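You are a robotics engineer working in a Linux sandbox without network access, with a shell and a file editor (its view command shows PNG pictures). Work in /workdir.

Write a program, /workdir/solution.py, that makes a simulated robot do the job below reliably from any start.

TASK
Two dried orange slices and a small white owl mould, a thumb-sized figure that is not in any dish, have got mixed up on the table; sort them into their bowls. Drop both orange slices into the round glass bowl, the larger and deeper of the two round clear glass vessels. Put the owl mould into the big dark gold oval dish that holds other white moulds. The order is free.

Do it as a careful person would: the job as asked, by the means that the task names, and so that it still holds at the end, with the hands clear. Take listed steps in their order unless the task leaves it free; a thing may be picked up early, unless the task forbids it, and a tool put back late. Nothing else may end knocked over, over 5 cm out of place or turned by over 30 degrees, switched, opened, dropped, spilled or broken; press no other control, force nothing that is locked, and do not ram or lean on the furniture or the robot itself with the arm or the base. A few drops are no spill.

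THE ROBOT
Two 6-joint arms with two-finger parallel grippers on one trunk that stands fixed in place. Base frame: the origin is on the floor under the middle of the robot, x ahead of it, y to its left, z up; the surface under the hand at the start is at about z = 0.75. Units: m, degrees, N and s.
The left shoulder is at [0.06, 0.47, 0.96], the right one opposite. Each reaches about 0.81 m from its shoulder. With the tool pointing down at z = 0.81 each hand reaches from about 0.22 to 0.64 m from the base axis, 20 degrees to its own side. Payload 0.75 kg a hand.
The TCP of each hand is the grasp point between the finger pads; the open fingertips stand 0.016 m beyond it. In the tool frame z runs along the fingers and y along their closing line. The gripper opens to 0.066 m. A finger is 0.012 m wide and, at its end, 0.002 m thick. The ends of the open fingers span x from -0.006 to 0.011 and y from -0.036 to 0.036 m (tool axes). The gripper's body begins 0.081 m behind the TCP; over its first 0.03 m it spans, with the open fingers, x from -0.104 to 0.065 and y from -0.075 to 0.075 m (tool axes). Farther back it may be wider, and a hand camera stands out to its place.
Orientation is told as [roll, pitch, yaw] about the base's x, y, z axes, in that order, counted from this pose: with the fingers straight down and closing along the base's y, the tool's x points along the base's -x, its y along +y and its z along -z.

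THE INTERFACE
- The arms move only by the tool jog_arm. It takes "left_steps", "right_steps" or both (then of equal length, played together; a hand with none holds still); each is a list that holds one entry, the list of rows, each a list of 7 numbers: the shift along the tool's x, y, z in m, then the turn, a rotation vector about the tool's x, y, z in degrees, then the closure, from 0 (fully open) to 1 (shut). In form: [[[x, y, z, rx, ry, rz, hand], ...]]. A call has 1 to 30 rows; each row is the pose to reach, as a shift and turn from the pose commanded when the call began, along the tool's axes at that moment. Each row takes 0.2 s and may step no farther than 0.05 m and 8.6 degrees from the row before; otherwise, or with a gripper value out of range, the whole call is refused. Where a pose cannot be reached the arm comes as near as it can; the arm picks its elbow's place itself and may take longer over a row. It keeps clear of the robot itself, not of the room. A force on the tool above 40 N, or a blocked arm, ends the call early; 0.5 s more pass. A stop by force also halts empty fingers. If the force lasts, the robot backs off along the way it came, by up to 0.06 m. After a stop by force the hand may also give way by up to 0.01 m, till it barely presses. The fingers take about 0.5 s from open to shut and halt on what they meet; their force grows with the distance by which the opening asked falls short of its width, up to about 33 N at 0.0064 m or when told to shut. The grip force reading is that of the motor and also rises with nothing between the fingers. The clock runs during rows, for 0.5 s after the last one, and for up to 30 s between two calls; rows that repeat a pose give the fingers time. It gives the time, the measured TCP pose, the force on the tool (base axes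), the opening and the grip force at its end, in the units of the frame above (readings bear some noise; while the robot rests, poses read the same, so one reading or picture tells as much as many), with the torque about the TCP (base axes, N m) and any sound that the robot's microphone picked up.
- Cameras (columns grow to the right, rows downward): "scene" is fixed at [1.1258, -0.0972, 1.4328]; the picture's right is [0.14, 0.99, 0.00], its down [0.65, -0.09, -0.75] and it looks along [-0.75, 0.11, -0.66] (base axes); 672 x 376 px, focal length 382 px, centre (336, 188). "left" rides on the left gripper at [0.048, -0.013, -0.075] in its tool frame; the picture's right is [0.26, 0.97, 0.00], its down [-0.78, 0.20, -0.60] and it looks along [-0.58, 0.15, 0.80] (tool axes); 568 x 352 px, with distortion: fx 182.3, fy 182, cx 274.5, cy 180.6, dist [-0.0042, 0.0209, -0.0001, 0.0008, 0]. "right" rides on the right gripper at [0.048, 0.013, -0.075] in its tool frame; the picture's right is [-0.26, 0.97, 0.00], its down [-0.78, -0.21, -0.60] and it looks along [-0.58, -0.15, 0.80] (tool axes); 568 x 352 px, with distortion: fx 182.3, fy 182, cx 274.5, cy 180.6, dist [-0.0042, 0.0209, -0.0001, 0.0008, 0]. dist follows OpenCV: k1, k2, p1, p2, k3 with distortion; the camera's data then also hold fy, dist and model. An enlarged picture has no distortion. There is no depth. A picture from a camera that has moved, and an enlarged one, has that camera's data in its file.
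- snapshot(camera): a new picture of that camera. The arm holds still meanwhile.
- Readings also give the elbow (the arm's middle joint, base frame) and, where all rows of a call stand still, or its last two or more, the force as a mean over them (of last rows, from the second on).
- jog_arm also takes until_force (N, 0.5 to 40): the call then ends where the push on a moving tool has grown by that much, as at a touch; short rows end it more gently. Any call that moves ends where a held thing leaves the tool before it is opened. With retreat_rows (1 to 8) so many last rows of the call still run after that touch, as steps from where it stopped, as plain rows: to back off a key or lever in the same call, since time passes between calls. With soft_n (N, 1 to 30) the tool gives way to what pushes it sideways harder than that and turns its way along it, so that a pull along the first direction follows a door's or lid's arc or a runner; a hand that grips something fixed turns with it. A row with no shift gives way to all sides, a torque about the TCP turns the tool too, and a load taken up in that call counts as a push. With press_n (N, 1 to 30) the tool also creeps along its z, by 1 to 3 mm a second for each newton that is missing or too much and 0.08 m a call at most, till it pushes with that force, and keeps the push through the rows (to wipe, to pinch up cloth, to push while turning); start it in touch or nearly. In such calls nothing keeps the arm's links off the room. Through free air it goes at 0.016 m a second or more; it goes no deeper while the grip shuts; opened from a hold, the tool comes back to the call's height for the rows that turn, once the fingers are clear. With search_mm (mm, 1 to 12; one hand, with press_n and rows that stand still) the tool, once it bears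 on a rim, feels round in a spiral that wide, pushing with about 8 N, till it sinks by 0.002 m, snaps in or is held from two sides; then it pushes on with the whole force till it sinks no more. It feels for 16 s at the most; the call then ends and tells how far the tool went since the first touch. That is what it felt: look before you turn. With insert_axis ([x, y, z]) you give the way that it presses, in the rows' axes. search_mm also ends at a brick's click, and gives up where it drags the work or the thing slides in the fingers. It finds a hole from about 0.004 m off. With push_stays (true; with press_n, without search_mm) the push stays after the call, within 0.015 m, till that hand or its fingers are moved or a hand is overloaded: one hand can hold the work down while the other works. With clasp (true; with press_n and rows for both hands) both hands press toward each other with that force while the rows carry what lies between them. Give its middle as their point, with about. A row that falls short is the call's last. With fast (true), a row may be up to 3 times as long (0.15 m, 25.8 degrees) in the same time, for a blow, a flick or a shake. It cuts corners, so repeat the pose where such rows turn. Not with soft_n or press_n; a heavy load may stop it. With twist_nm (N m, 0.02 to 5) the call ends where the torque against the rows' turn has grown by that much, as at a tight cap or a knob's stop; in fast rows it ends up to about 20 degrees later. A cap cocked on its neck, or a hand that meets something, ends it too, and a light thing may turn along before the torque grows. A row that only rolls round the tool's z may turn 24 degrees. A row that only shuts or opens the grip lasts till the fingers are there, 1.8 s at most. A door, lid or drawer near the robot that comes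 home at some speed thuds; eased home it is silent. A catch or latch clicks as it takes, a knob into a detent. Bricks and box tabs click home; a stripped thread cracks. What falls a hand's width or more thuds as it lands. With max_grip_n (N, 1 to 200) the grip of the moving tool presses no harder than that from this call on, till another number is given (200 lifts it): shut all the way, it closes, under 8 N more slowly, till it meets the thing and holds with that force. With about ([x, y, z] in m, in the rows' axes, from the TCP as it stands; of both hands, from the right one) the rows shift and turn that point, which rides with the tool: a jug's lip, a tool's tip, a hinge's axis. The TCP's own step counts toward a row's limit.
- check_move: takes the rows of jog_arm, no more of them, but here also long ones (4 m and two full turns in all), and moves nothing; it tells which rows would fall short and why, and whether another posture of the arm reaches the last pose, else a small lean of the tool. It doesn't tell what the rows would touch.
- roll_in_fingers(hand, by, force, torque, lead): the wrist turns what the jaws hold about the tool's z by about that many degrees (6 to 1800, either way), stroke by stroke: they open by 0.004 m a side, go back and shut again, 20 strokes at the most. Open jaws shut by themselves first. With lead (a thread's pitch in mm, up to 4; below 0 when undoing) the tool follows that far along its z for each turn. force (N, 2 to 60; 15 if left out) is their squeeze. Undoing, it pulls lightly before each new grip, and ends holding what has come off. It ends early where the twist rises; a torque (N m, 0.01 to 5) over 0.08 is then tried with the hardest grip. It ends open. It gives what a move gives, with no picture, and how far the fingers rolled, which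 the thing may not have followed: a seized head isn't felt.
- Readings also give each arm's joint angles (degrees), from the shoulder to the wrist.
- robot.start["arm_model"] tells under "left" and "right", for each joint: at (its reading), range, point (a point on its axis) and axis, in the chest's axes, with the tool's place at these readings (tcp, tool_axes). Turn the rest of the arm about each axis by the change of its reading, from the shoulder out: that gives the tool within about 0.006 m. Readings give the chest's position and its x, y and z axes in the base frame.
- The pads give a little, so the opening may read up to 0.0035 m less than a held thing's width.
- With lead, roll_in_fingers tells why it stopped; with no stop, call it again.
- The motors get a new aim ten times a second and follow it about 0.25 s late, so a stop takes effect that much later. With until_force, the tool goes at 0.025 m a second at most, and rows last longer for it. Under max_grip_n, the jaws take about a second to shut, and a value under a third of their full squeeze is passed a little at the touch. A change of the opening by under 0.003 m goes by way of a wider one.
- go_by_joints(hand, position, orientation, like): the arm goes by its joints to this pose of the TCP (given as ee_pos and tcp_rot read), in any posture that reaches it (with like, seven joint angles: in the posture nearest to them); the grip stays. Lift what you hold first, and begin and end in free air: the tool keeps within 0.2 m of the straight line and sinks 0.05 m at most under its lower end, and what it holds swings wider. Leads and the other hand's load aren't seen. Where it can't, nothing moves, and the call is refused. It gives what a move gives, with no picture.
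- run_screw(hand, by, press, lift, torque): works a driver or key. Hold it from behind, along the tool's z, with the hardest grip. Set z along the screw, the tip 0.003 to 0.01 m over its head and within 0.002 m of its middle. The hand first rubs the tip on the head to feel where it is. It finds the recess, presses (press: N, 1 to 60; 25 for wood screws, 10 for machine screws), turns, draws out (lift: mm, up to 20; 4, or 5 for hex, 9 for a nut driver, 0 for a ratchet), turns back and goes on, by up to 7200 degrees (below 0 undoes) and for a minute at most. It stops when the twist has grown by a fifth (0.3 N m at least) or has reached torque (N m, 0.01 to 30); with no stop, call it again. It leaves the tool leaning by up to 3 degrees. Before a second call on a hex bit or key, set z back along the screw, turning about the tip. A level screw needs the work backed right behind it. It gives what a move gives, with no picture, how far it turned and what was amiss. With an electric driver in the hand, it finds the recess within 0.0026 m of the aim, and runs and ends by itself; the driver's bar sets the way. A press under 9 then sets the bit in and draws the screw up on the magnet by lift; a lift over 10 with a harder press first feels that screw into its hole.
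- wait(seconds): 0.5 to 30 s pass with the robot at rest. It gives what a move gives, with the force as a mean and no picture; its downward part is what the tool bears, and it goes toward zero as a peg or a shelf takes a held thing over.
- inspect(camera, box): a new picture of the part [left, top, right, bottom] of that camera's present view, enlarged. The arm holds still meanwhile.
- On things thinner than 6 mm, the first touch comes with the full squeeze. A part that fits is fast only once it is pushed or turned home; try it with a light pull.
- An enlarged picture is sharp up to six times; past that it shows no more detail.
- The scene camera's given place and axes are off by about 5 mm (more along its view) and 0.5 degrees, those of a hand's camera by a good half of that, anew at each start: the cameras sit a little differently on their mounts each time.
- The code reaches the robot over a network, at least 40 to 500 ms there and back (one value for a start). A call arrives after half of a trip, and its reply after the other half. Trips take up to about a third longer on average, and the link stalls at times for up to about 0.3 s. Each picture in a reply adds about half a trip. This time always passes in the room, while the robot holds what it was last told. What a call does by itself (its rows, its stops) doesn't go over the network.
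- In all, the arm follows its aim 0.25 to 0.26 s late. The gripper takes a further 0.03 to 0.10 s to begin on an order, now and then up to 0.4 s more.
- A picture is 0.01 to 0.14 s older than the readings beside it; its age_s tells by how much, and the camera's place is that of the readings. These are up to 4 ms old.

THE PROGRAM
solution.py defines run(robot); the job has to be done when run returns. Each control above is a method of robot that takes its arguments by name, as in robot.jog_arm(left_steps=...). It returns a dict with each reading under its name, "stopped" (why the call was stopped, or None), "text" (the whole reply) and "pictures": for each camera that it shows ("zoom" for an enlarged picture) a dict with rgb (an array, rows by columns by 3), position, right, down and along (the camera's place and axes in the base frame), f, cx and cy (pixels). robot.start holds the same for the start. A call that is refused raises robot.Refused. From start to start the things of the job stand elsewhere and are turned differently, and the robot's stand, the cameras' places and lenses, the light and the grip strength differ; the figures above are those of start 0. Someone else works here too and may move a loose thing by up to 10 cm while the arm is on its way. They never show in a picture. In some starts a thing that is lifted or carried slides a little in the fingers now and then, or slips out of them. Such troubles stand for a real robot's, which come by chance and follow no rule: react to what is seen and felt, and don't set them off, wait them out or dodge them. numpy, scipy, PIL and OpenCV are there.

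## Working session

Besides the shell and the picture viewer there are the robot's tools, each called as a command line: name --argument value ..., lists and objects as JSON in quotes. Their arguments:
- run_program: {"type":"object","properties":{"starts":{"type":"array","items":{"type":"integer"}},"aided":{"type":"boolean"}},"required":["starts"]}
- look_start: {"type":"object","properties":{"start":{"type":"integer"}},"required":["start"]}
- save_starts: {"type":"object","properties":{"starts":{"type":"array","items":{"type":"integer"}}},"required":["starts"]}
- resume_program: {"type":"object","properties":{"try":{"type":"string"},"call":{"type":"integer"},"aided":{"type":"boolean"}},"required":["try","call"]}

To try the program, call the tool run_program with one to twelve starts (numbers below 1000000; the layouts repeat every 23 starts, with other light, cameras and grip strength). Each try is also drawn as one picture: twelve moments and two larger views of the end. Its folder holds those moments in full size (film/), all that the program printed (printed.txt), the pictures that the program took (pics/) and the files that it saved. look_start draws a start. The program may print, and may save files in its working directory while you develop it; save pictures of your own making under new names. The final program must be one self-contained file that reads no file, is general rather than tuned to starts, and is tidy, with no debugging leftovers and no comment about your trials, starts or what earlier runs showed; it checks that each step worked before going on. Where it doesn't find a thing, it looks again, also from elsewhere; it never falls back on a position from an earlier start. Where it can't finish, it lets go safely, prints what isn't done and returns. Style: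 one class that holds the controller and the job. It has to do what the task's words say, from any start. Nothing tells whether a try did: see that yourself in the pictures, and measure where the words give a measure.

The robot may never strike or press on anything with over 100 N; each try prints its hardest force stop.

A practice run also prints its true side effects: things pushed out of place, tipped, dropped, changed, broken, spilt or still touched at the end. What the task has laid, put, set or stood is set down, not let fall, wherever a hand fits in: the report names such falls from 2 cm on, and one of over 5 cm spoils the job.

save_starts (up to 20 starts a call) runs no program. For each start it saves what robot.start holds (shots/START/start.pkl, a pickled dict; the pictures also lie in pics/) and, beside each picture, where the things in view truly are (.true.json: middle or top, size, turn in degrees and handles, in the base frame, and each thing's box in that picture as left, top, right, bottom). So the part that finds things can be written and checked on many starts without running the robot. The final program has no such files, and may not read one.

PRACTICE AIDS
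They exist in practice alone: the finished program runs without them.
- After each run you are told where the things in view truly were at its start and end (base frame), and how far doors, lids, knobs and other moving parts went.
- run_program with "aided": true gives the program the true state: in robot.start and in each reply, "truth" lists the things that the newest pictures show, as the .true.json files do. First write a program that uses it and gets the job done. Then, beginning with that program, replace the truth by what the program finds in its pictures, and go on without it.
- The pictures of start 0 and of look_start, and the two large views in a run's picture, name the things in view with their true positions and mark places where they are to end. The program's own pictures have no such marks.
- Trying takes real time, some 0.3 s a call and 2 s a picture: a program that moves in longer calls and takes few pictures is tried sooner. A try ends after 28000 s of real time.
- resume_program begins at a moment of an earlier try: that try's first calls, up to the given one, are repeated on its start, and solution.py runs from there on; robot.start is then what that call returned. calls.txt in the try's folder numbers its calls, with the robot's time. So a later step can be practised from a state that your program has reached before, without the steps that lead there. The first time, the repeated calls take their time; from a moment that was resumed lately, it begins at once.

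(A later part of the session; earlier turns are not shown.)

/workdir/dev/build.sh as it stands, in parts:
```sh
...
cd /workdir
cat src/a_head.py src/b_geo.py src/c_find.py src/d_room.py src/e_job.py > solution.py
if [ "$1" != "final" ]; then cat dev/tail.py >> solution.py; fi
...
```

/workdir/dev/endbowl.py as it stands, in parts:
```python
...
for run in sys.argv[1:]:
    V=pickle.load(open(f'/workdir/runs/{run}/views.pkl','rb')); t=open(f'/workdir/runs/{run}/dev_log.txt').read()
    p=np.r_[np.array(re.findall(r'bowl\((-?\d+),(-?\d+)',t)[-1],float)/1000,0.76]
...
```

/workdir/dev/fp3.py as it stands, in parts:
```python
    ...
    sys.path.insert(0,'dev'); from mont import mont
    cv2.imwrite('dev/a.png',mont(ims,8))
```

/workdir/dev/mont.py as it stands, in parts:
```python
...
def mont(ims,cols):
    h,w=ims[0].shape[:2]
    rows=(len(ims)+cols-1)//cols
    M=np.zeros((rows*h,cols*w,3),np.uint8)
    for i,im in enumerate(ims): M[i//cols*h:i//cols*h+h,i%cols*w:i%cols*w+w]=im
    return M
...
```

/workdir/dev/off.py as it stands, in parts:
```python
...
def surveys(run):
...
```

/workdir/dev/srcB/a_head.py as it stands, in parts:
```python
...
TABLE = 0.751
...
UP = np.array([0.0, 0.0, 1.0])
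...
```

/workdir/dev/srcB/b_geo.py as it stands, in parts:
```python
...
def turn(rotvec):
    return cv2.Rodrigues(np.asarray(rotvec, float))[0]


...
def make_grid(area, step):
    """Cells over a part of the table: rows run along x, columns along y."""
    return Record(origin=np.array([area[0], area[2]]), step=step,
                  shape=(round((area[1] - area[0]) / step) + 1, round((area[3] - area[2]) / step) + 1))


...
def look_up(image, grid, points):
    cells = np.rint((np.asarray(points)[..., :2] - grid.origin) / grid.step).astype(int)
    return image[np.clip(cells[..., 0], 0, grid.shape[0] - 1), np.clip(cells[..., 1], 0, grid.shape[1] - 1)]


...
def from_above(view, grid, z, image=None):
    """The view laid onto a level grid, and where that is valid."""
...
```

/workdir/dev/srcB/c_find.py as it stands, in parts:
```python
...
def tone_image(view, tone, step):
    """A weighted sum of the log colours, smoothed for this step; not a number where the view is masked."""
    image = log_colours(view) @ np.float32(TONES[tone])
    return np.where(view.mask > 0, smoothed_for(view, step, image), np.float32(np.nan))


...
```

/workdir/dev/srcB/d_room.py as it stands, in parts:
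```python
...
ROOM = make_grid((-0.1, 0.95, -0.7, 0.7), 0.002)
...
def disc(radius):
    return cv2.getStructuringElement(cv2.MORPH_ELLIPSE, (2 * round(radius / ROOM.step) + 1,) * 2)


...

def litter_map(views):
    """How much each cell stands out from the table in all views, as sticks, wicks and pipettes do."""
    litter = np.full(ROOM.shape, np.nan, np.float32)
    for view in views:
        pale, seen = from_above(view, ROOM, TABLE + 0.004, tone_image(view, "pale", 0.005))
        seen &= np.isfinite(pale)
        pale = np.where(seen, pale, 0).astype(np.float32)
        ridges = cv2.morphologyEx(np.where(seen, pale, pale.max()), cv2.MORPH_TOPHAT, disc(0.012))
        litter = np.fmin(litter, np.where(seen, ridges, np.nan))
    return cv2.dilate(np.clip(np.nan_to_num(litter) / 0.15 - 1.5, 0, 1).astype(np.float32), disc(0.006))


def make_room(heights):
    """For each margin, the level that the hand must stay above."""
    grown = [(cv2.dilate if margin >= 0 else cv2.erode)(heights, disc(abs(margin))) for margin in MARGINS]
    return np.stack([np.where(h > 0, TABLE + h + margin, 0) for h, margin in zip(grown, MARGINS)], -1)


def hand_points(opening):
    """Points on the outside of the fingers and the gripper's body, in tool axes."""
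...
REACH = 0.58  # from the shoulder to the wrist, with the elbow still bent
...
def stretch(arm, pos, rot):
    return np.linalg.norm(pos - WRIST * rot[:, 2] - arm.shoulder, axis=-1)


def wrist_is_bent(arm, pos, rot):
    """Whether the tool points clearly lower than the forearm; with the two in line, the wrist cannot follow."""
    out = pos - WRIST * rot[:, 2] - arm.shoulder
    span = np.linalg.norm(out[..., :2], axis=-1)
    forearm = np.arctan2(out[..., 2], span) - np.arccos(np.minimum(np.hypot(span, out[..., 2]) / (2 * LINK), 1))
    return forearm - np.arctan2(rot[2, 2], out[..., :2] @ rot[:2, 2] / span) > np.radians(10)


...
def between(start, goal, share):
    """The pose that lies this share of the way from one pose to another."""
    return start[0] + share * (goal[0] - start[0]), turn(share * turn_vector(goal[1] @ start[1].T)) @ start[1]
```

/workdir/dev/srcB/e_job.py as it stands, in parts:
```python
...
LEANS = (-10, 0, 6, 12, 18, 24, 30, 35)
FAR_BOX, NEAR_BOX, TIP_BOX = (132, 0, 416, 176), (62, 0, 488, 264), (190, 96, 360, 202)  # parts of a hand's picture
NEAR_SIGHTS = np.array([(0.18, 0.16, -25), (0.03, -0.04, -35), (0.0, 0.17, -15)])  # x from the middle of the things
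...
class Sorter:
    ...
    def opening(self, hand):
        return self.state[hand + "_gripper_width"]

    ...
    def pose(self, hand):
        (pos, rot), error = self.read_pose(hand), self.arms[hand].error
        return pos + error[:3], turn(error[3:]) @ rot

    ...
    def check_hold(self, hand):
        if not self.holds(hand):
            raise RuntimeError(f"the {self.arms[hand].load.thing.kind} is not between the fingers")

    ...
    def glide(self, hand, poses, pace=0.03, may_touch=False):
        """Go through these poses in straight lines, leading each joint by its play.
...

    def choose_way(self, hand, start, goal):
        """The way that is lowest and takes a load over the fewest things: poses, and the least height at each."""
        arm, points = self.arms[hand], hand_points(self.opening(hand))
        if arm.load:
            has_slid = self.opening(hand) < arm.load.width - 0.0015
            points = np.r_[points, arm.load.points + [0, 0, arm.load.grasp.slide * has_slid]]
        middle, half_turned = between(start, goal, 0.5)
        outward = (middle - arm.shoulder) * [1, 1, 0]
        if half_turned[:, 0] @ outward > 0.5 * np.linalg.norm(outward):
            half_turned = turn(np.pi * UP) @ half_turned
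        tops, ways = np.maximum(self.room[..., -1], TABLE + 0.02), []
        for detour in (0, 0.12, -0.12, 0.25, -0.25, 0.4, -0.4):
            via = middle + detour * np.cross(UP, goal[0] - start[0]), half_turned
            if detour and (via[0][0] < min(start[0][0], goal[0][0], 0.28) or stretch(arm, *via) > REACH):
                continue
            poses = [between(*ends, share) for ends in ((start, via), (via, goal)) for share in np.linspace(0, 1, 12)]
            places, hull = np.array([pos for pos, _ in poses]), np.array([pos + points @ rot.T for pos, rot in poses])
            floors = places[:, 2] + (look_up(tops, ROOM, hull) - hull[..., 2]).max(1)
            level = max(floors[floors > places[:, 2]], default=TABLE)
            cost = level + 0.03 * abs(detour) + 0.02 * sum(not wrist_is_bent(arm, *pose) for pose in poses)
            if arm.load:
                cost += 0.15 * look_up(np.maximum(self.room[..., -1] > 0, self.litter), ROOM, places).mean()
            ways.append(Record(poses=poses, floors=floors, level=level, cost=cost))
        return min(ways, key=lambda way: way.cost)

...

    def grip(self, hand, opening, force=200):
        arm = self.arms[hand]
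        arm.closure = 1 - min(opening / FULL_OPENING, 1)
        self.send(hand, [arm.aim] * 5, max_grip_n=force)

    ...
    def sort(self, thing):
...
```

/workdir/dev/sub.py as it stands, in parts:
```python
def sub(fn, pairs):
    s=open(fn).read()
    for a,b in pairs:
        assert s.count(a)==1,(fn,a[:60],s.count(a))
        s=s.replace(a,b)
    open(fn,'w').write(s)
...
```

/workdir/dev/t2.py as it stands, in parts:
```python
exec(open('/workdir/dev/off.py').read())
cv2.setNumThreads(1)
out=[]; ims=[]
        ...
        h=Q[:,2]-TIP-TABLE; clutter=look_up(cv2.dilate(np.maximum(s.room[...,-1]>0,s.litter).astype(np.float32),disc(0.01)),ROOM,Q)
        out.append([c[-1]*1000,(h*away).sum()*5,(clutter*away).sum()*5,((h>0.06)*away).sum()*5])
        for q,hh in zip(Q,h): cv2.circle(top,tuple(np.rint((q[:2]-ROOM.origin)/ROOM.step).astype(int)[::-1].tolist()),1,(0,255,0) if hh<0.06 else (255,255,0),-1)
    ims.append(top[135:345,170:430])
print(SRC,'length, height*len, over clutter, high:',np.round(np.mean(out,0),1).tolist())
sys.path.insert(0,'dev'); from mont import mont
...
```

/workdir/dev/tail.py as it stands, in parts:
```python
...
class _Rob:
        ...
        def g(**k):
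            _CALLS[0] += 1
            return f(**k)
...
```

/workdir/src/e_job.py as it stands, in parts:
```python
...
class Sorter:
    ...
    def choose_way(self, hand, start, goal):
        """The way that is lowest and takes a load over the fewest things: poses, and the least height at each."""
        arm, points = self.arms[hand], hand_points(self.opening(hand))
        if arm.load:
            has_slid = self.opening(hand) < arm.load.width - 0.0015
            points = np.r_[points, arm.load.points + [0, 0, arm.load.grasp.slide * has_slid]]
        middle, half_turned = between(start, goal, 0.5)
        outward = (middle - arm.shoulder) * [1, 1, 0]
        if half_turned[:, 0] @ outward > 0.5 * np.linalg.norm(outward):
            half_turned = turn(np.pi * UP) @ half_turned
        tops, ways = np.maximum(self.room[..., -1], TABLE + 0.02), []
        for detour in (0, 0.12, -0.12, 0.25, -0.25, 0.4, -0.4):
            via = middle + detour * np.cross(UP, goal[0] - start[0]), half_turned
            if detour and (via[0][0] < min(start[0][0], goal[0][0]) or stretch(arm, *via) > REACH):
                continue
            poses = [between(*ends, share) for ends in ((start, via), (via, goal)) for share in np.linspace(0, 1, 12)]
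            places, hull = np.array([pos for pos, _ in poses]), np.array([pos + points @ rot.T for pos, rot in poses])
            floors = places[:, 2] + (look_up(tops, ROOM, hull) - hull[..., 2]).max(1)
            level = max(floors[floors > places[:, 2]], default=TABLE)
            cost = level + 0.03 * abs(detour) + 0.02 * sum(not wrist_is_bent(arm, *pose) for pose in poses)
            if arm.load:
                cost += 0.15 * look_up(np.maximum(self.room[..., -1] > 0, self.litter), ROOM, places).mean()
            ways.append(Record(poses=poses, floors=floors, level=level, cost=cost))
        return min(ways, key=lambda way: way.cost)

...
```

```bash
cd /workdir; for r in 49 60 47 55; do echo == $r; grep "TEST DROP\|STOCK\|PLAN\|touch\| grip\|!! [cgt][hlo]\|DROPPED\|MOVED" runs/027_start$r/dev_log.txt | sed 's/|.*//; s/ cpu.*//' | cut -c1-200 | sed -n '6,60p'; done
```

```text
== 49
[ 76  153.3] STOCK {'owl': 0, 'slice': 2} large_slice(313,-47 y0 s1.59) small_slice(332,22 y0 s1.41) 
[ 76  153.3] PLAN large_slice(313,-47 y0 s1.59) right  pos[314.7 -44.1 767. ] lean0 gap22 cost0.3 head59 -> pos[ 347.8 -167.6  843. ] lean0 gap22 cost0.3 head46
[ 93  188.8]   touch [314.7 -44.1 767. ] miss[-0.2 -0.5 -1.3] rot[-0.2  0.2 -0. ] F[-3.5 -4.9  7.6] w49.8
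[ 94  192.2]   grip 0.028 w36.6 f2.9
[ 96  198.1]   TEST DROP at [377.8 -98.5 872.6]
[ 98  202.5]   !! glide RuntimeError('test drop') [0.0432, 0.0287]
[100  206.3]   grip 0.0427 w42.8 f0.1
[125  255.8] STOCK {'owl': 0, 'slice': 2} large_slice(375,-101 y0 s1.94) small_slice(332,24 y0 s1.80) 
[125  255.8] PLAN large_slice(375,-101 y0 s1.94) right  pos[377.1 -96.7 767. ] lean-10 gap16 cost1.0 head64 -> pos[ 347.3 -167.6  843. ] lean0 gap22 cost0.3 head46
[144  301.0]   touch [376.6 -96.2 767. ] miss[-0.4 -0.5 -1. ] rot[-0.3  0.1 -0.2] F[-4.8 -5.7  6.5] w49.6
[145  304.2]   grip 0.028 w35.2 f2.9
[147  308.4]   TEST DROP at [376.5 -99.  863. ]
[149  313.6]   !! glide RuntimeError('test drop') [0.0432, 0.0326]
[151  317.6]   grip 0.0421 w42.0 f0.0
[176  368.1] STOCK {'owl': 0, 'slice': 2} large_slice(375,-102 y0 s1.95) small_slice(330,26 y0 s1.81) 
[176  368.1] PLAN large_slice(375,-102 y0 s1.95) right  pos[377.1 -97.2 767. ] lean-10 gap16 cost3.9 head64 -> pos[ 345.3 -166.6  843. ] lean0 gap22 cost0.3 head46
[193  411.0]   touch [377.1 -97.2 767. ] miss[0.3 0.8 0.4] rot[ 0.3 -0.3  0.1] F[-1.6 -1.1  4.8] w49.8
[194  413.7]   grip 0.028 w34.5 f3.2
[202  430.1]   grip 0.0485 w48.7 f0.0
[204  432.8]   DROPPED large_slice(342,-170 y0 s1.59)
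[212  438.5] STOCK {'owl': 0, 'slice': 1} small_slice(329,26 y0 s1.41) 
[212  438.5] PLAN small_slice(329,26 y0 s1.41) right  pos[330.2  28.1 767.8] lean6 gap22 cost0.4 head61 -> pos[ 343.8 -165.1  843. ] lean0 gap22 cost0.3 head47
[229  477.4]   touch [330.2  28.6 767.8] miss[-0.8  0.6  0.7] rot[ 0.1 -0.1  0.1] F[3.7 5.4 4.4] w49.7
[230  481.0]   grip 0.028 w31.9 f3.4
[238  498.4]   grip 0.046 w46.2 f0.1
[240  501.1]   DROPPED small_slice(346,-160 y0 s1.40)
[250  513.1] STOCK {'owl': 0, 'slice': 0} 
== 60
[ 74  124.0]   touch [587.7 178.1 776.4] miss[ 2.4 -2.   1.8] rot[-0.4 -0.3 -0. ] F[-4.   2.4  4.5] w28.6
[ 75  125.8]   grip 0.0426 w42.5 f0.0
[ 87  134.5] STOCK {'owl': 0, 'slice': 2} large_slice(264,-60 y0 s1.64) small_slice(280,-154 y0 s1.42) 
[ 87  134.5] PLAN large_slice(264,-60 y0 s1.64) right  pos[266.2 -55.7 767. ] lean-10 gap16 cost1.0 head63 -> pos[ 426.7 -209.6  843. ] lean0 gap22 cost0.3 head35
[104  160.7]   touch [265.7 -55.7 767. ] miss[ 0.1  1.3 -1.6] rot[ 0.4 -0.2  0.1] F[-3.4 -7.8  5.6] w50.3
[105  163.1]   grip 0.028 w35.9 f3.0
[107  167.6]   TEST DROP at [ 328.4 -151.6  828.5]
[109  172.7]   !! glide RuntimeError('test drop') [0.0425, 0.0291]
[111  176.1]   grip 0.046 w45.9 f0.0
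[139  216.4] STOCK {'owl': 0, 'slice': 2} large_slice(328,-152 y0 s1.95) small_slice(278,-153 y0 s1.63) 
[139  216.4] PLAN large_slice(328,-152 y0 s1.95) right  pos[ 330.8 -152.7  767. ] lean0 gap16 cost0.9 head-3 -> pos[ 424.7 -209.1  843. ] lean0 gap22 cost0.3 head35
[161  258.4]   touch [ 330.3 -153.2  767. ] miss[ 0.5 -0.2 -0.8] rot[-0.2  0.1  0.3] F[-1.4 -2.1  9.3] w49.6
[162  260.6]   grip 0.028 w38.5 f3.1
[164  265.1]   TEST DROP at [ 355.1 -148.7  868.4]
[166  269.3]   !! glide RuntimeError('test drop') [0.0425, 0.0301]
[168  272.9]   grip 0.0441 w43.7 f0.1
[196  313.4] STOCK {'owl': 0, 'slice': 2} large_slice(351,-146 y0 s1.87) small_slice(278,-152 y0 s1.51) 
[196  313.4] PLAN large_slice(351,-146 y0 s1.87) right  pos[ 349.6 -143.5  767. ] lean0 gap16 cost1.0 head115 -> pos[ 425.2 -207.6  843. ] lean0 gap22 cost0.3 head35
[210  347.8]   touch [ 350.1 -144.   767. ] miss[ 0.5  0.4 -0.8] rot[ 0.2 -0.2 -0.2] F[-6.2 -8.2  8.6] w49.9
[211  350.7]   grip 0.028 w35.4 f4.0
[214  358.9]   spot bowl(430,-204 y0 s1.74) MOVED bowl(430,-204 y0 s1.86)
[221  368.9]   grip 0.0491 w49.1 f0.1
[223  371.3]   DROPPED large_slice(430,-204 y0 s1.59)
[250  413.8] STOCK {'owl': 0, 'slice': 1} small_slice(285,-146 y0 s1.11) 
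[250  413.8] PLAN small_slice(285,-146 y0 s1.11) right  pos[ 287.7 -145.5  767. ] lean0 gap22 cost0.3 head17 -> pos[ 431.2 -202.1  843. ] lean0 gap22 cost0.3 head36
[265  446.6]   touch [ 287.7 -145.5  767. ] miss[ 1.   0.9 -1.1] rot[ 0.1 -0.1  0.3] F[-3.5 -5.6  8.5] w49.0
[266  449.7]   grip 0.028 w33.2 f4.5
[275  464.6]   grip 0.0465 w46.4 f0.0
[277  467.0]   DROPPED large_slice(429,-204 y0 s1.42)
[304  509.4] STOCK {'owl': 0, 'slice': 0} 
== 47
[ 72  135.6] STOCK {'owl': 0, 'slice': 2} large_slice(458,-37 y0 s1.64) small_slice(382,-23 y0 s1.47) 
[ 72  135.6] PLAN large_slice(458,-37 y0 s1.64) right  pos[459.3 -36.4 768.4] lean12 gap22 cost0.7 head25 -> pos[ 608.4 -205.3  844.8] lean18 gap22 cost0.8 head26
[ 89  167.6]   touch [459.3 -36.4 768.4] miss[-1.  -0.3  0.1] rot[-0.1  0.2 -0.1] F[ -8.9 -11.2   6.9] w49.8
[ 90  170.5]   grip 0.028 w34.9 f2.9
[ 92  175.3]   TEST DROP at [ 495.3 -169.4  801.7]
[ 94  179.3]   !! glide RuntimeError('test drop') [0.0428, 0.0284]
[ 96  183.0]   grip 0.0424 w42.4 f0.2
[121  228.3] STOCK {'owl': 0, 'slice': 2} large_slice(496,-168 y0 s1.48) small_slice(383,-24 y0 s1.43) 
[121  228.3] PLAN large_slice(496,-168 y0 s1.48) right  pos[ 498.8 -167.3  767. ] lean0 gap22 cost0.3 head12 -> pos[ 609.9 -205.3  844.8] lean18 gap22 cost0.8 head26
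[134  263.8]   touch [ 498.3 -167.3  767. ] miss[-0.3 -1.1  0.2] rot[-0.1  0.2 -0.1] F[-0.8 -0.2  3.6] w50.6
[135  266.8]   grip 0.028 w35.0 f3.1
[137  271.2]   TEST DROP at [ 521.8 -229.   852. ]
[139  275.6]   !! glide RuntimeError('test drop') [0.0428, 0.0272]
[141  279.2]   grip 0.0412 w41.2 f0.1
[166  325.3] STOCK {'owl': 0, 'slice': 2} small_slice(383,-24 y0 s1.45) 
[166  325.3] PLAN small_slice(383,-24 y0 s1.45) right  pos[383.7 -22.4 767.8] lean6 gap22 cost0.4 head61 -> pos[ 609.9 -205.3  844.8] lean18 gap22 cost0.8 head26
[183  367.3]   touch [383.7 -22.4 767.8] miss[-0.4 -0.3 -0.2] rot[-0.1 -0.  -0.3] F[-3.7 -5.8  6.5] w50.2
[184  370.5]   grip 0.028 w31.7 f4.4
[192  387.1]   grip 0.045399999999999996 w45.2 f0.0
[194  389.6]   DROPPED small_slice(612,-213 y0 s0.97)
[234  486.4] STOCK {'owl': 0, 'slice': 1} 
== 55
[ 75  135.1] STOCK {'owl': 0, 'slice': 2} small_slice(341,-208 y0 s1.59) large_slice(403,71 y0 s1.50) 
[ 75  135.1] PLAN small_slice(341,-208 y0 s1.59) right  pos[ 343.5 -205.2  767. ] lean0 gap22 cost0.3 head43 -> pos[ 525.5 -229.5  843. ] lean0 gap22 cost0.3 head27
[ 90  162.5]   touch [ 343.  -205.2  767. ] miss[ 0.8  1.3 -0.4] rot[ 0.2 -0.2 -0.5] F[ 6.   5.9 12.3] w50.2
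[ 91  169.0]   grip 0.028 w47.1 f3.6
[ 91  169.0]   !! check_hold RuntimeError('the slice is not between the fingers') [0.0431, 0.0471]
[ 93  172.6]   grip 0.0593 w58.3 f0.2
[118  216.8] STOCK {'owl': 0, 'slice': 2} large_slice(402,74 y0 s1.90) small_slice(340,-206 y0 s1.77) 
[118  216.8] PLAN large_slice(402,74 y0 s1.90) right  pos[400.2  73.1 769. ] lean30 gap12 cost4.4 head13 -> pos[ 525.  -228.5  843. ] lean0 gap22 cost0.3 head27
[133  254.0]   touch [400.7  72.6 769. ] miss[0.  2.3 0. ] rot[ 0.2 -0.3  0.5] F[-1.8 -1.   6.7] w50.3
[134  257.2]   grip 0.028 w35.4 f3.1
[136  261.7]   !! glide RuntimeError('the right arm was stopped: stopped in row 9 (right hand): the held thing left the tool; the commanded pose is now the measured one') [0.0431, 0.0295]
[138  265.1]   grip 0.0429 w43.3 f0.0
[163  310.8] STOCK {'owl': 0, 'slice': 2} large_slice(394,44 y0 s1.94) small_slice(340,-210 y0 s1.76) 
[163  310.8] PLAN large_slice(394,44 y0 s1.94) right  pos[392.8  43.5 769. ] lean24 gap22 cost2.3 head4 -> pos[ 526.5 -232.   843. ] lean0 gap22 cost0.3 head27
[177  345.6]   touch [393.3  43.5 769. ] miss[-0.2 -0.6  0.1] rot[-0.2 -0.1  0.1] F[ -5.7 -12.    5.8] w49.8
[178  348.9]   grip 0.028 w35.3 f4.1
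[180  353.5]   TEST DROP at [408.  -19.7 856.9]
[182  357.3]   !! glide RuntimeError('test drop') [0.0431, 0.0285]
[184  360.9]   grip 0.0425 w42.6 f0.0
[209  406.1] STOCK {'owl': 0, 'slice': 2} large_slice(385,-24 y0 s1.96) small_slice(342,-210 y0 s1.77) 
[209  406.1] PLAN small_slice(342,-210 y0 s1.77) right  pos[ 344.8 -211.1  767. ] lean0 gap22 cost0.5 head-10 -> pos[ 528.  -232.5  843. ] lean0 gap22 cost0.3 head27
[223  442.1]   touch [ 344.3 -211.1  767. ] miss[ 1.   0.3 -0.6] rot[ 0.1 -0.2  0.3] F[ 3.9  3.3 11.9] w49.6
[224  448.6]   grip 0.028 w46.9 f3.7
[224  448.6]   !! check_hold RuntimeError('the slice is not between the fingers') [0.0431, 0.0469]
[226  452.5]   grip 0.0608 w59.5 f0.1
[251  498.6] STOCK {'owl': 0, 'slice': 2} large_slice(386,-20 y0 s1.92) small_slice(342,-209 y0 s1.77) 
[251  498.6] PLAN small_slice(342,-209 y0 s1.77) right  pos[ 344.6 -210.7  767. ] lean0 gap22 cost1.4 head-40 -> pos[ 526. -230.  843.] lean0 gap22 cost0.3 head27
[266  538.3]   touch [ 344.1 -210.2  767. ] miss[0.7 0.6 1.9] rot[-0.1  0.1  0.1] F[1.9 1.3 5. ] w49.6
[267  541.2]   grip 0.028 w31.9 f4.4
[270  549.6]   spot bowl(527,-239 y0 s1.87) MOVED bowl(527,-239 y0 s2.06)
[277  560.5]   grip 0.0458 w45.6 f0.1
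[279  563.0]   DROPPED small_slice(525,-244 y0 s1.42)
[303  610.3] STOCK {'owl': 0, 'slice': 1} large_slice(386,-20 y0 s1.97) 
[303  610.3] PLAN large_slice(386,-20 y0 s1.97) right  pos[387.4 -20.1 768.4] lean12 gap22 cost0.8 head16 -> pos[ 527.  -230.5  843. ] lean0 gap22 cost0.3 head27
[319  645.9]   touch [387.4 -20.1 768.4] miss[-0.8 -0.5 -0.7] rot[-0.1  0.2 -0.1] F[-6.3 -8.   7.5] w49.2
[320  648.4]   grip 0.028 w36.4 f2.9
[322  652.1]   !! glide RuntimeError('the right arm was stopped: stopped in row 5 (right hand): the held thing left the tool; the commanded pose is now the measured one') [0.0431, 0.0285]
[324  655.7]   grip 0.0425 w43.0 f0.1
[349  701.4] STOCK {'owl': 0, 'slice': 1} large_slice(382,-11 y0 s1.97) 
[349  701.4] PLAN large_slice(382,-11 y0 s1.97) right  pos[382.9 -10.6 768.4] lean12 gap22 cost2.1 head17 -> pos[ 528.  -231.5  843. ] lean0 gap22 cost0.3 head27
[364  736.1]   touch [383.4 -10.1 768.4] miss[ 0.2 -0.3 -0.2] rot[-0.   0.1 -0.1] F[-4.8 -7.1  7.7] w49.3
[365  739.1]   grip 0.028 w35.6 f3.2
[368  747.4]   spot bowl(530,-245 y0 s1.87) MOVED bowl(530,-245 y0 s1.96)
[373  754.6]   !! glide RuntimeError('the right arm was stopped: stopped in row 4 (right hand): the held thing left the tool; the commanded pose is now the measured one') [0.0431, 0.028]
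[375  758.1]   grip 0.042 w42.0 f0.0
[416  849.5] STOCK {'owl': 0, 'slice': 1} 
```

```bash
cd /workdir; cat > dev/tops.py <<'E'
exec(open('/workdir/dev/off.py').read())
ims=[]
for run in sys.argv[1:]:
    V=pickle.load(open(f'runs/{run}/views.pkl','rb'))
    big=[(i,v) for i,v in enumerate(V) if v['hand']=='scene' and v['view'].rgb.size>=0.9*V[1]['view'].rgb.size]
    for i,v in big[1:][-7:]:
        im=from_above(v['view'],make_grid((0.22,0.54,-0.24,0.08),0.001),TABLE+0.004)[0][:,:,::-1].copy(); cv2.putText(im,f'{run[9:]} c{v["call"]}',(3,16),0,0.55,(0,255,0),2); ims.append(im)
    while len(ims)%4: ims.append(ims[-1]*0)
sys.path.insert(0,'dev'); from mont import mont
cv2.imwrite('dev/a.png',mont(ims,4))
E
python3 dev/tops.py 027_start49 027_start60; sed -n '/\[ 8[0-9] /p;/\[ 9[01] /p' runs/027_start55/dev_log.txt | cut -c1-150; sed -n '/\[21[5-9] /p;/\[22[0-4] /p' runs/027_start55/dev_log.txt | cut -c1-150
```

```text
[ 80  150.0]   settle [ 343.5 -205.2  783. ] miss[0.1 0.4 1.8] rot[-0.1 -0.1  0.2] F[3.3 2.7 6.3] w50.2
[ 81  150.0]   view 15 right n 127 err [ 1.2 -5.7 -0.3] [ 0.3  2.2 -1.5] cpu0.2
[ 81  150.0]   spot small_slice(340,-208 y0 s1.59)  small_slice(340,-208 y0 s1.55)
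[ 82  152.1]   settle [ 343.  -205.2  773. ] miss[-0.7  0.1 -1.5] rot[-0.   0.1 -0. ] F[3.5 3.4 6.2] w50.2
[ 83  153.4]     sink miss[0.8 1.6 0. ] rot[0.5 0.2 0.4] F[-9.4 -8.3  5.1] w50.2
[ 84  154.7]     sink miss[-0.2 -0.3  0.2] rot[ 0.1  0.2 -0.2] F[2.2 1.3 3.5] w50.2
[ 85  156.0]     sink miss[-0.1 -0.3  0.3] rot[ 0.1  0.  -0.2] F[2.5 1.4 6.2] w50.2
[ 86  157.3]     sink miss[ 0.6 -0.   0.8] rot[ 0.  -0.1 -0.3] F[-8.1 -9.   5.4] w50.2
[ 87  158.6]     sink miss[0.5 1.  1. ] rot[ 0.3 -0.1 -0.6] F[-7.8 -8.4  6.1] w50.2
[ 88  159.9]     sink miss[0.7 1.2 1.5] rot[ 0.2 -0.1 -0.6] F[-10.4  -9.8   5.4] w50.2
[ 89  161.2]     sink miss[0.7 1.3 2.4] rot[ 0.2 -0.1 -0.6] F[2.3 1.4 8.4] w50.2
[ 90  162.5]     sink miss[0.8 1.3 3.2] rot[ 0.2 -0.2 -0.5] F[ 6.   5.9 12.3] w50.2
[ 90  162.5]   touch [ 343.  -205.2  767. ] miss[ 0.8  1.3 -0.4] rot[ 0.2 -0.2 -0.5] F[ 6.   5.9 12.3] w50.2
[ 91  169.0]   grip 0.028 w47.1 f3.6
[ 91  169.0]   !! check_hold RuntimeError('the slice is not between the fingers') [0.0431, 0.0471]
[215  431.1]   view 45 right n 116 err [ 1.3 -5.6 -0.6] [ 0.6  2.2 -1.6] cpu0.3
[215  431.1]   spot small_slice(341,-210 y0 s1.77)  small_slice(341,-210 y0 s1.59)
[216  433.0]   settle [ 344.3 -211.1  773. ] miss[-0.  -0.1 -0.7] rot[-0.2  0.1 -0.1] F[1.7 0.8 6.2] w49.7
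[217  434.3]     sink miss[-0.2  0.6  0.7] rot[0.2 0.1 0.5] F[3.  4.  6.2] w49.7
[218  435.6]     sink miss[0.6 0.5 0.9] rot[ 0.4 -0.1  0.2] F[3.1 3.5 6.3] w49.7
[219  436.9]     sink miss[-0.3 -0.4  0.5] rot[0.1 0.1 0.2] F[-9.4 -9.   4.1] w49.7
[220  438.2]     sink miss[ 0.2 -0.2  0.3] rot[-0.1  0.2  0.2] F[-9.1 -9.2  5.9] w49.7
[221  439.5]     sink miss[0.5 0.  0.2] rot[-0.1  0.2  0.3] F[-9.2 -9.   5.7] w49.7
[222  440.8]     sink miss[0.9 0.2 0.5] rot[ 0.1 -0.1  0.3] F[3.7 3.4 7.9] w49.6
[223  442.1]     sink miss[1.  0.3 1.4] rot[ 0.1 -0.2  0.3] F[ 3.9  3.3 11.9] w49.6
[223  442.1]   touch [ 344.3 -211.1  767. ] miss[ 1.   0.3 -0.6] rot[ 0.1 -0.2  0.3] F[ 3.9  3.3 11.9] w49.6
[224  448.6]   grip 0.028 w46.9 f3.7
[224  448.6]   !! check_hold RuntimeError('the slice is not between the fingers') [0.0431, 0.0469]
```

View /workdir/dev/a.png

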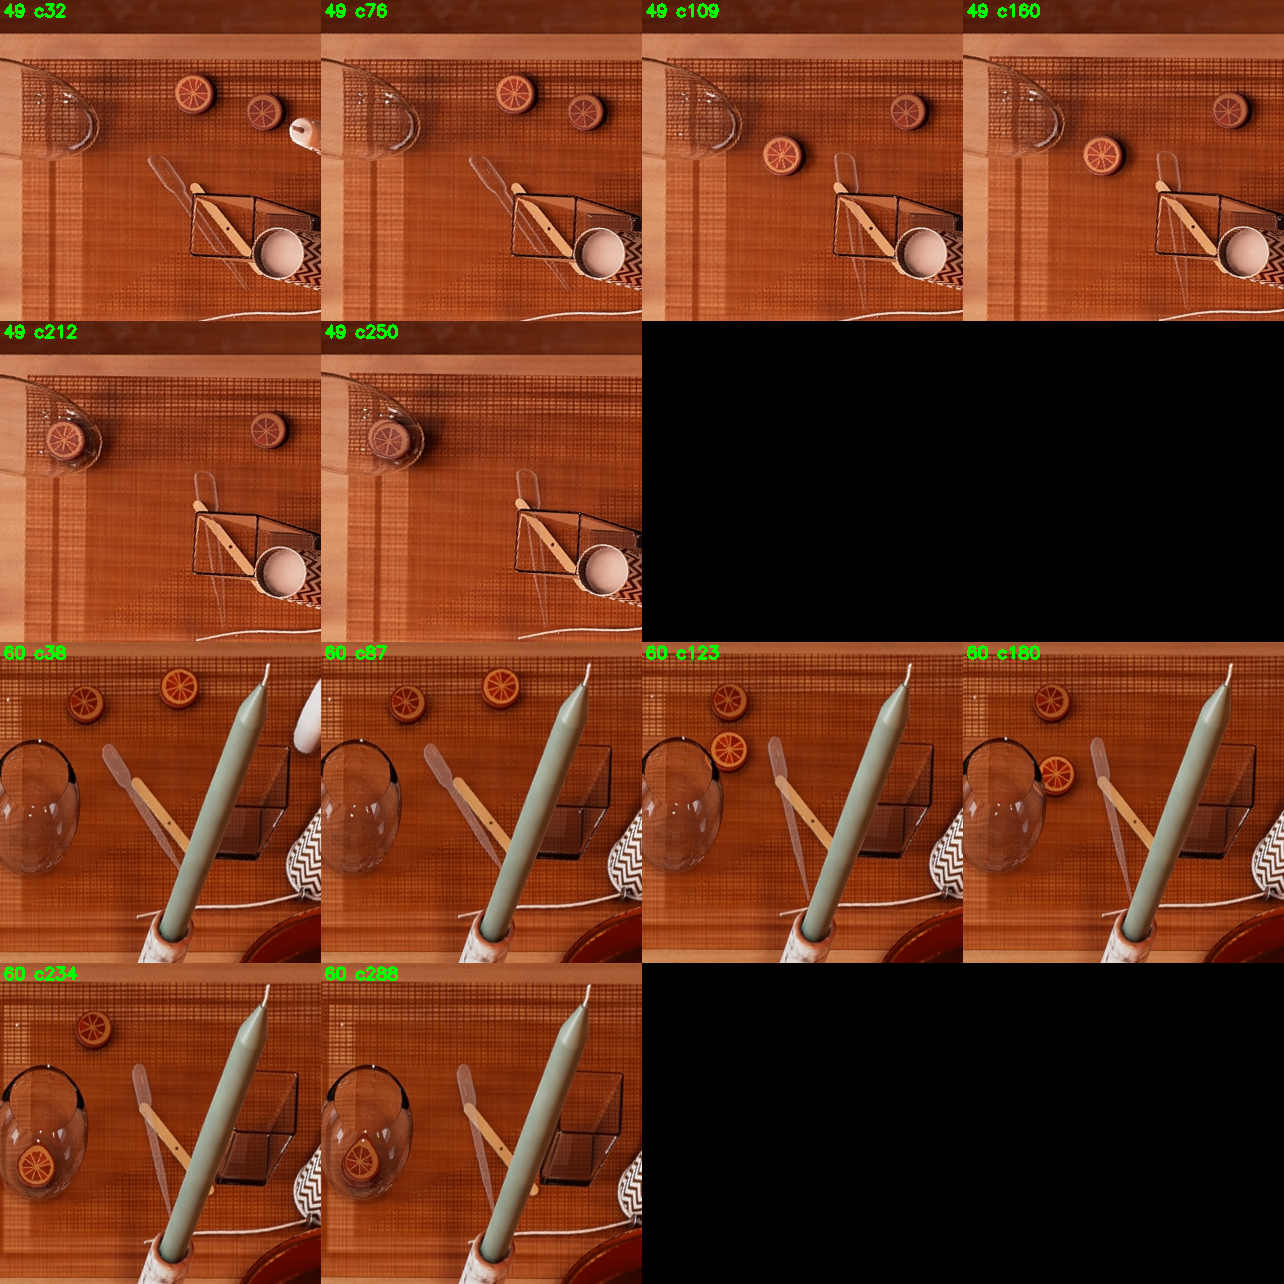

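```bash
cd /workdir; rm -rf dev/srcB; cp -r src dev/srcB; python3 - <<'E'
exec(open('dev/sub.py').read())
sub('src/e_job.py',[
('''            points = np.r_[points, arm.load.points + [0, 0, arm.load.grasp.slide * has_slid]]
''','''            points = np.r_[points, arm.load.points + [0, 0, arm.load.grasp.slide * has_slid]]
            clutter = np.maximum(self.room[..., -1] > 0, cv2.dilate(self.litter, disc(0.026)))
            clutter = cv2.GaussianBlur(clutter, (0, 0), 0.008 / ROOM.step)
'''),
('''        for detour in (0, 0.12, -0.12, 0.25, -0.25, 0.4, -0.4):
''','''        for detour in np.array([0, 0.12, -0.12, 0.24, -0.24, 0.36, -0.36, 0.48, -0.48]):
'''),
('min(start[0][0], goal[0][0])','min(start[0][0], goal[0][0], 0.27)'),
('''                cost += 0.15 * look_up(np.maximum(self.room[..., -1] > 0, self.litter), ROOM, places).mean()
''','''                steps = np.linalg.norm(np.diff(places[:, :2], axis=0), axis=1)
                cost += steps @ (0.1 + look_up(clutter, ROOM, places[1:]))
''')])
s=open('dev/t2.py').read()
s=s.replace("        out.append([","""        g=s.known['square glass']; a=np.radians(45) if run.endswith('47') else 0; cen=g.xy+(turn(a*UP)@[-0.016,-0.088,0])[:2]; d=np.array([np.cos(a+0.576),np.sin(a+0.576)])
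        rel=Q[:,:2]-cen; dist=np.linalg.norm(rel-np.clip(rel@d,-0.075,0.075)[:,None]*d,axis=1)
        out.append([(dist<0.03).sum()*5,(dist<0.045).sum()*5,""").replace("'length,","'near pipette 30, 45, length,")
s=s.replace("    ims.append(top","    top[...,0]=np.maximum(top[...,0],s.litter*255)\n    ims.append(top")
open('dev/t2.py','w').write(s)
E
(python3 dev/t2.py dev/a.png &  SRC=/workdir/dev/srcB python3 dev/t2.py dev/b.png; wait)
```

```text
/workdir/src near pipette 30, 45, length, height*len, over clutter, high: [45.8, 85.8, 312.0, 16.3, 86.9, 113.9]
/workdir/dev/srcB near pipette 30, 45, length, height*len, over clutter, high: [49.0, 89.0, 314.8, 16.9, 99.5, 121.7]
```

View /workdir/dev/a.png

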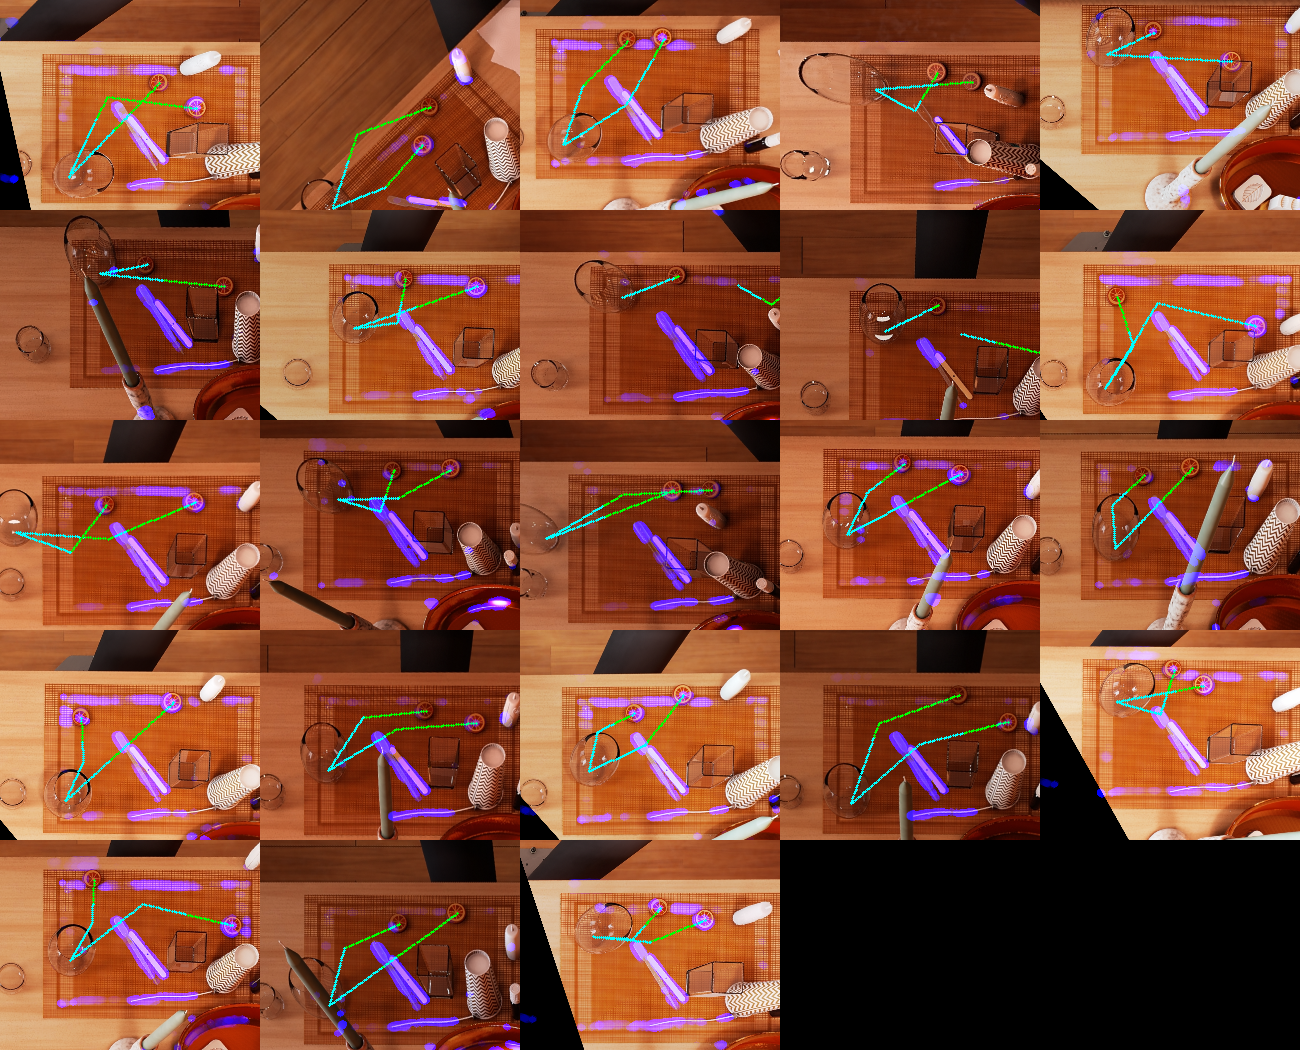

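```bash
cd /workdir; cat > dev/t3.py <<'E'
exec(open('/workdir/dev/off.py').read())
def raw(views,rad,sm):
    litter = np.full(ROOM.shape, np.nan, np.float32)
    for view in views:
        pale, seen = from_above(view, ROOM, TABLE + 0.004, tone_image(view, "pale", sm))
        seen &= np.isfinite(pale)
        pale = np.where(seen, pale, 0).astype(np.float32)
        ridges = cv2.morphologyEx(np.where(seen, pale, pale.max()), cv2.MORPH_TOPHAT, disc(rad))
        litter = np.fmin(litter, np.where(seen, ridges, np.nan))
    return np.nan_to_num(litter)
def med(views,rad,sm):
    L=[]
    for view in views:
        pale, seen = from_above(view, ROOM, TABLE + 0.007, tone_image(view, "pale", sm))
        seen &= np.isfinite(pale)
        pale = np.where(seen, pale, 0).astype(np.float32)
        ridges = cv2.morphologyEx(np.where(seen, pale, pale.max()), cv2.MORPH_TOPHAT, disc(rad))
        L.append(np.where(seen, ridges, np.nan))
    import warnings; warnings.simplefilter('ignore')
    L=np.sort(np.array(L),0); n=np.isfinite(L).sum(0)
    return np.nan_to_num(np.take_along_axis(L,np.maximum((n-1)//2,0)[None],0)[0])
ims=[]
for run in sorted(glob.glob('runs/02[45]_*'))[::2]:
    s,views=next(surveys(run))
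    for a in (raw(views,0.012,0.005),med(views,0.012,0.005)):
        ims.append(cv2.applyColorMap(np.uint8(np.clip(a/1.0,0,1)*255),cv2.COLORMAP_JET)[145:335,200:410])
sys.path.insert(0,'dev'); from mont import mont
cv2.imwrite('dev/a.png',mont(ims,6))
E
python3 dev/t3.py
```

```text
(no output)
```

View /workdir/dev/a.png

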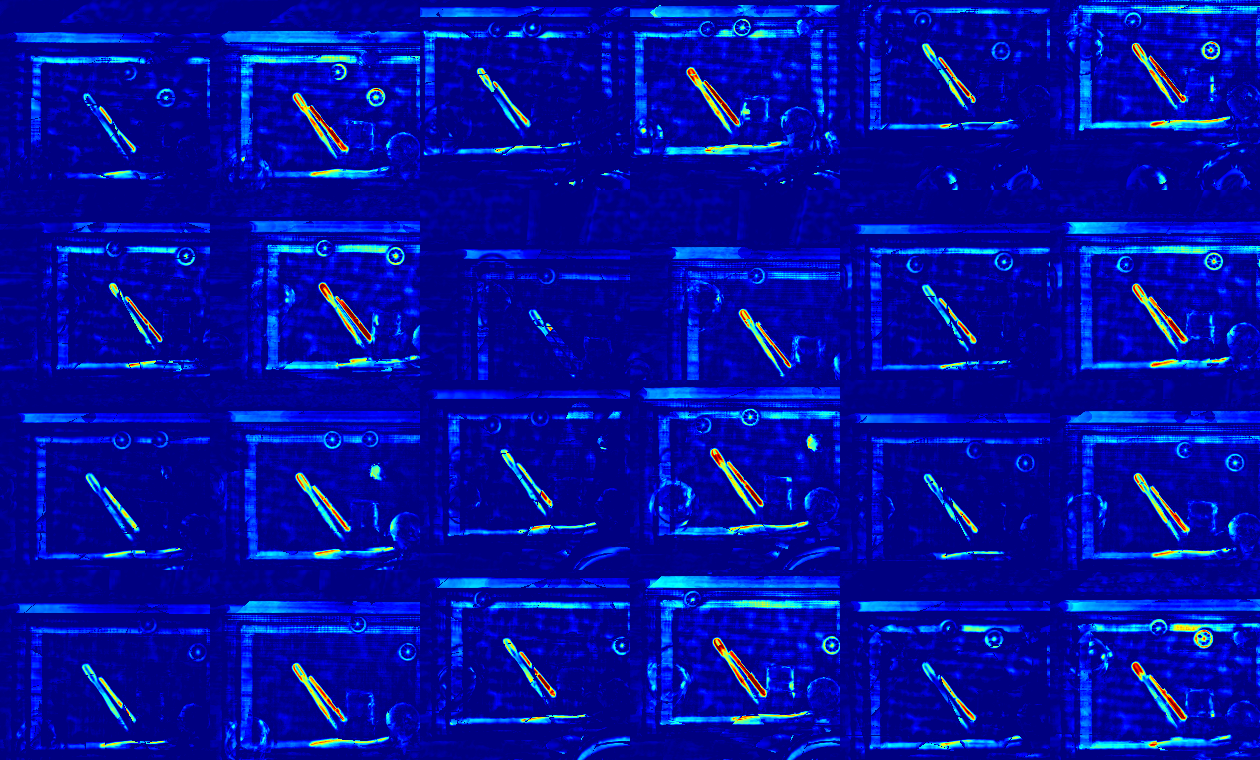

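```bash
cd /workdir; python3 - <<'E'
exec(open('dev/sub.py').read())
s=open('src/d_room.py').read()
a=s.index('def litter_map'); b=s.index('def make_room')
s=s[:a]+'''def litter_map(views):
    """How much each cell stands out from the table in most views, as sticks, wicks and pipettes do."""
    ridges = []
    for view in views:
        pale, seen = from_above(view, ROOM, TABLE + 0.007, tone_image(view, "pale", 0.005))
        seen &= np.isfinite(pale)
        pale = np.where(seen, pale, pale[seen].max(initial=0))
        ridges.append(np.ma.array(cv2.morphologyEx(pale, cv2.MORPH_TOPHAT, disc(0.012)), mask=~seen))
    litter = np.interp(np.ma.median(np.ma.stack(ridges), axis=0).filled(0), [0.45, 0.7], [0, 1])
    return cv2.dilate(litter.astype(np.float32), disc(0.006))


'''+s[b:]
open('src/d_room.py','w').write(s)
s=open('src/e_job.py').read()
a=s.index('    def choose_way'); b=s.index('    def grip(')
s=s[:a]+'''    def way_over(self, hand, points, start, via, goal):
        """The poses that take a hand of these points up, across by this pose and down.

        A load stays low while the way is clear, so that it cannot fall far."""
        poses = [between(*ends, share) for ends in ((start, via), (via, goal)) for share in np.linspace(0, 1, 12)]
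        heights, hull = np.array([pos[2] for pos, _ in poses]), np.array([pos + points @ rot.T for pos, rot in poses])
        floors = heights + (np.maximum(look_up(self.room[..., -1], ROOM, hull), TABLE + 0.02) - hull[..., 2]).max(1)
        level, low = max(floors[floors > heights], default=TABLE), start[0][2] + 0.015
        climb = max(0, np.argmax(floors > low) - 2) if self.arms[hand].load else 0
        middle, last = len(poses) // 2, len(poses) - 1
        marks = [(k, low) for k in sorted({0, min(middle, climb), climb}) if climb]
        marks += [(k, max(heights[k], level)) for k in sorted({climb, max(middle, climb), last})]
        return [(np.append(poses[k][0][:2], z), poses[k][1]) for k, z in marks] + [goal]

    def choose_way(self, hand, start, goal):
        """The way that is short and low, and takes a load over the fewest things."""
        arm, points, clutter = self.arms[hand], hand_points(self.opening(hand)), np.zeros(ROOM.shape)
        if arm.load:
            has_slid = self.opening(hand) < arm.load.width - 0.0015
            points = np.r_[points, arm.load.points + [0, 0, arm.load.grasp.slide * has_slid]]
            clutter = np.maximum(self.room[..., -1] > 0, cv2.dilate(self.litter, disc(0.028)))
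            clutter = cv2.GaussianBlur(clutter, (0, 0), 0.008 / ROOM.step)

        def cost(way):
            poses = [between(*ends, share) for ends in zip([start] + way, way) for share in np.linspace(0, 1, 12)]
            places = np.array([pos for pos, _ in poses])
            risk = 2 * (places[:, 2] - TABLE) + look_up(clutter, ROOM, places)
            awkward = sum(not wrist_is_bent(arm, *pose) for pose in poses)
            return np.linalg.norm(np.diff(places, axis=0), axis=1) @ risk[1:] + 0.02 * awkward

        middle, half_turned = between(start, goal, 0.5)
        outward = (middle - arm.shoulder) * [1, 1, 0]
        if half_turned[:, 0] @ outward > 0.5 * np.linalg.norm(outward):
            half_turned = turn(np.pi * UP) @ half_turned
        vias = [middle + detour * np.cross(UP, goal[0] - start[0]) for detour in DETOURS]
        vias = [middle] + [via for via in vias
                           if via[0] > min(start[0][0], goal[0][0], 0.27) and stretch(arm, via, half_turned) < REACH]
        return min((self.way_over(hand, points, start, (via, half_turned), goal) for via in vias), key=cost)

    def travel(self, hand, pos, rot):
        loaded = self.arms[hand].load
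        self.glide(hand, self.choose_way(hand, self.pose(hand), (pos, rot)), pace=0.025 if loaded else 0.04)
        if loaded:
            self.check_hold(hand)

'''+s[b:]
s=s.replace('''FAR_BOX, NEAR_BOX''','''DETOURS = (-0.48, -0.36, -0.24, -0.12, 0.12, 0.24, 0.36, 0.48)  # to the side, as shares of the way's length
FAR_BOX, NEAR_BOX''',1)
open('src/e_job.py','w').write(s)
E
time python3 dev/t2.py dev/a.png
```

```text
/workdir/src near pipette 30, 45, length, height*len, over clutter, high: [12.2, 32.7, 329.8, 17.6, 69.9, 122.1]
real	0m28.068s
user	0m27.038s
sys	0m1.034s
```

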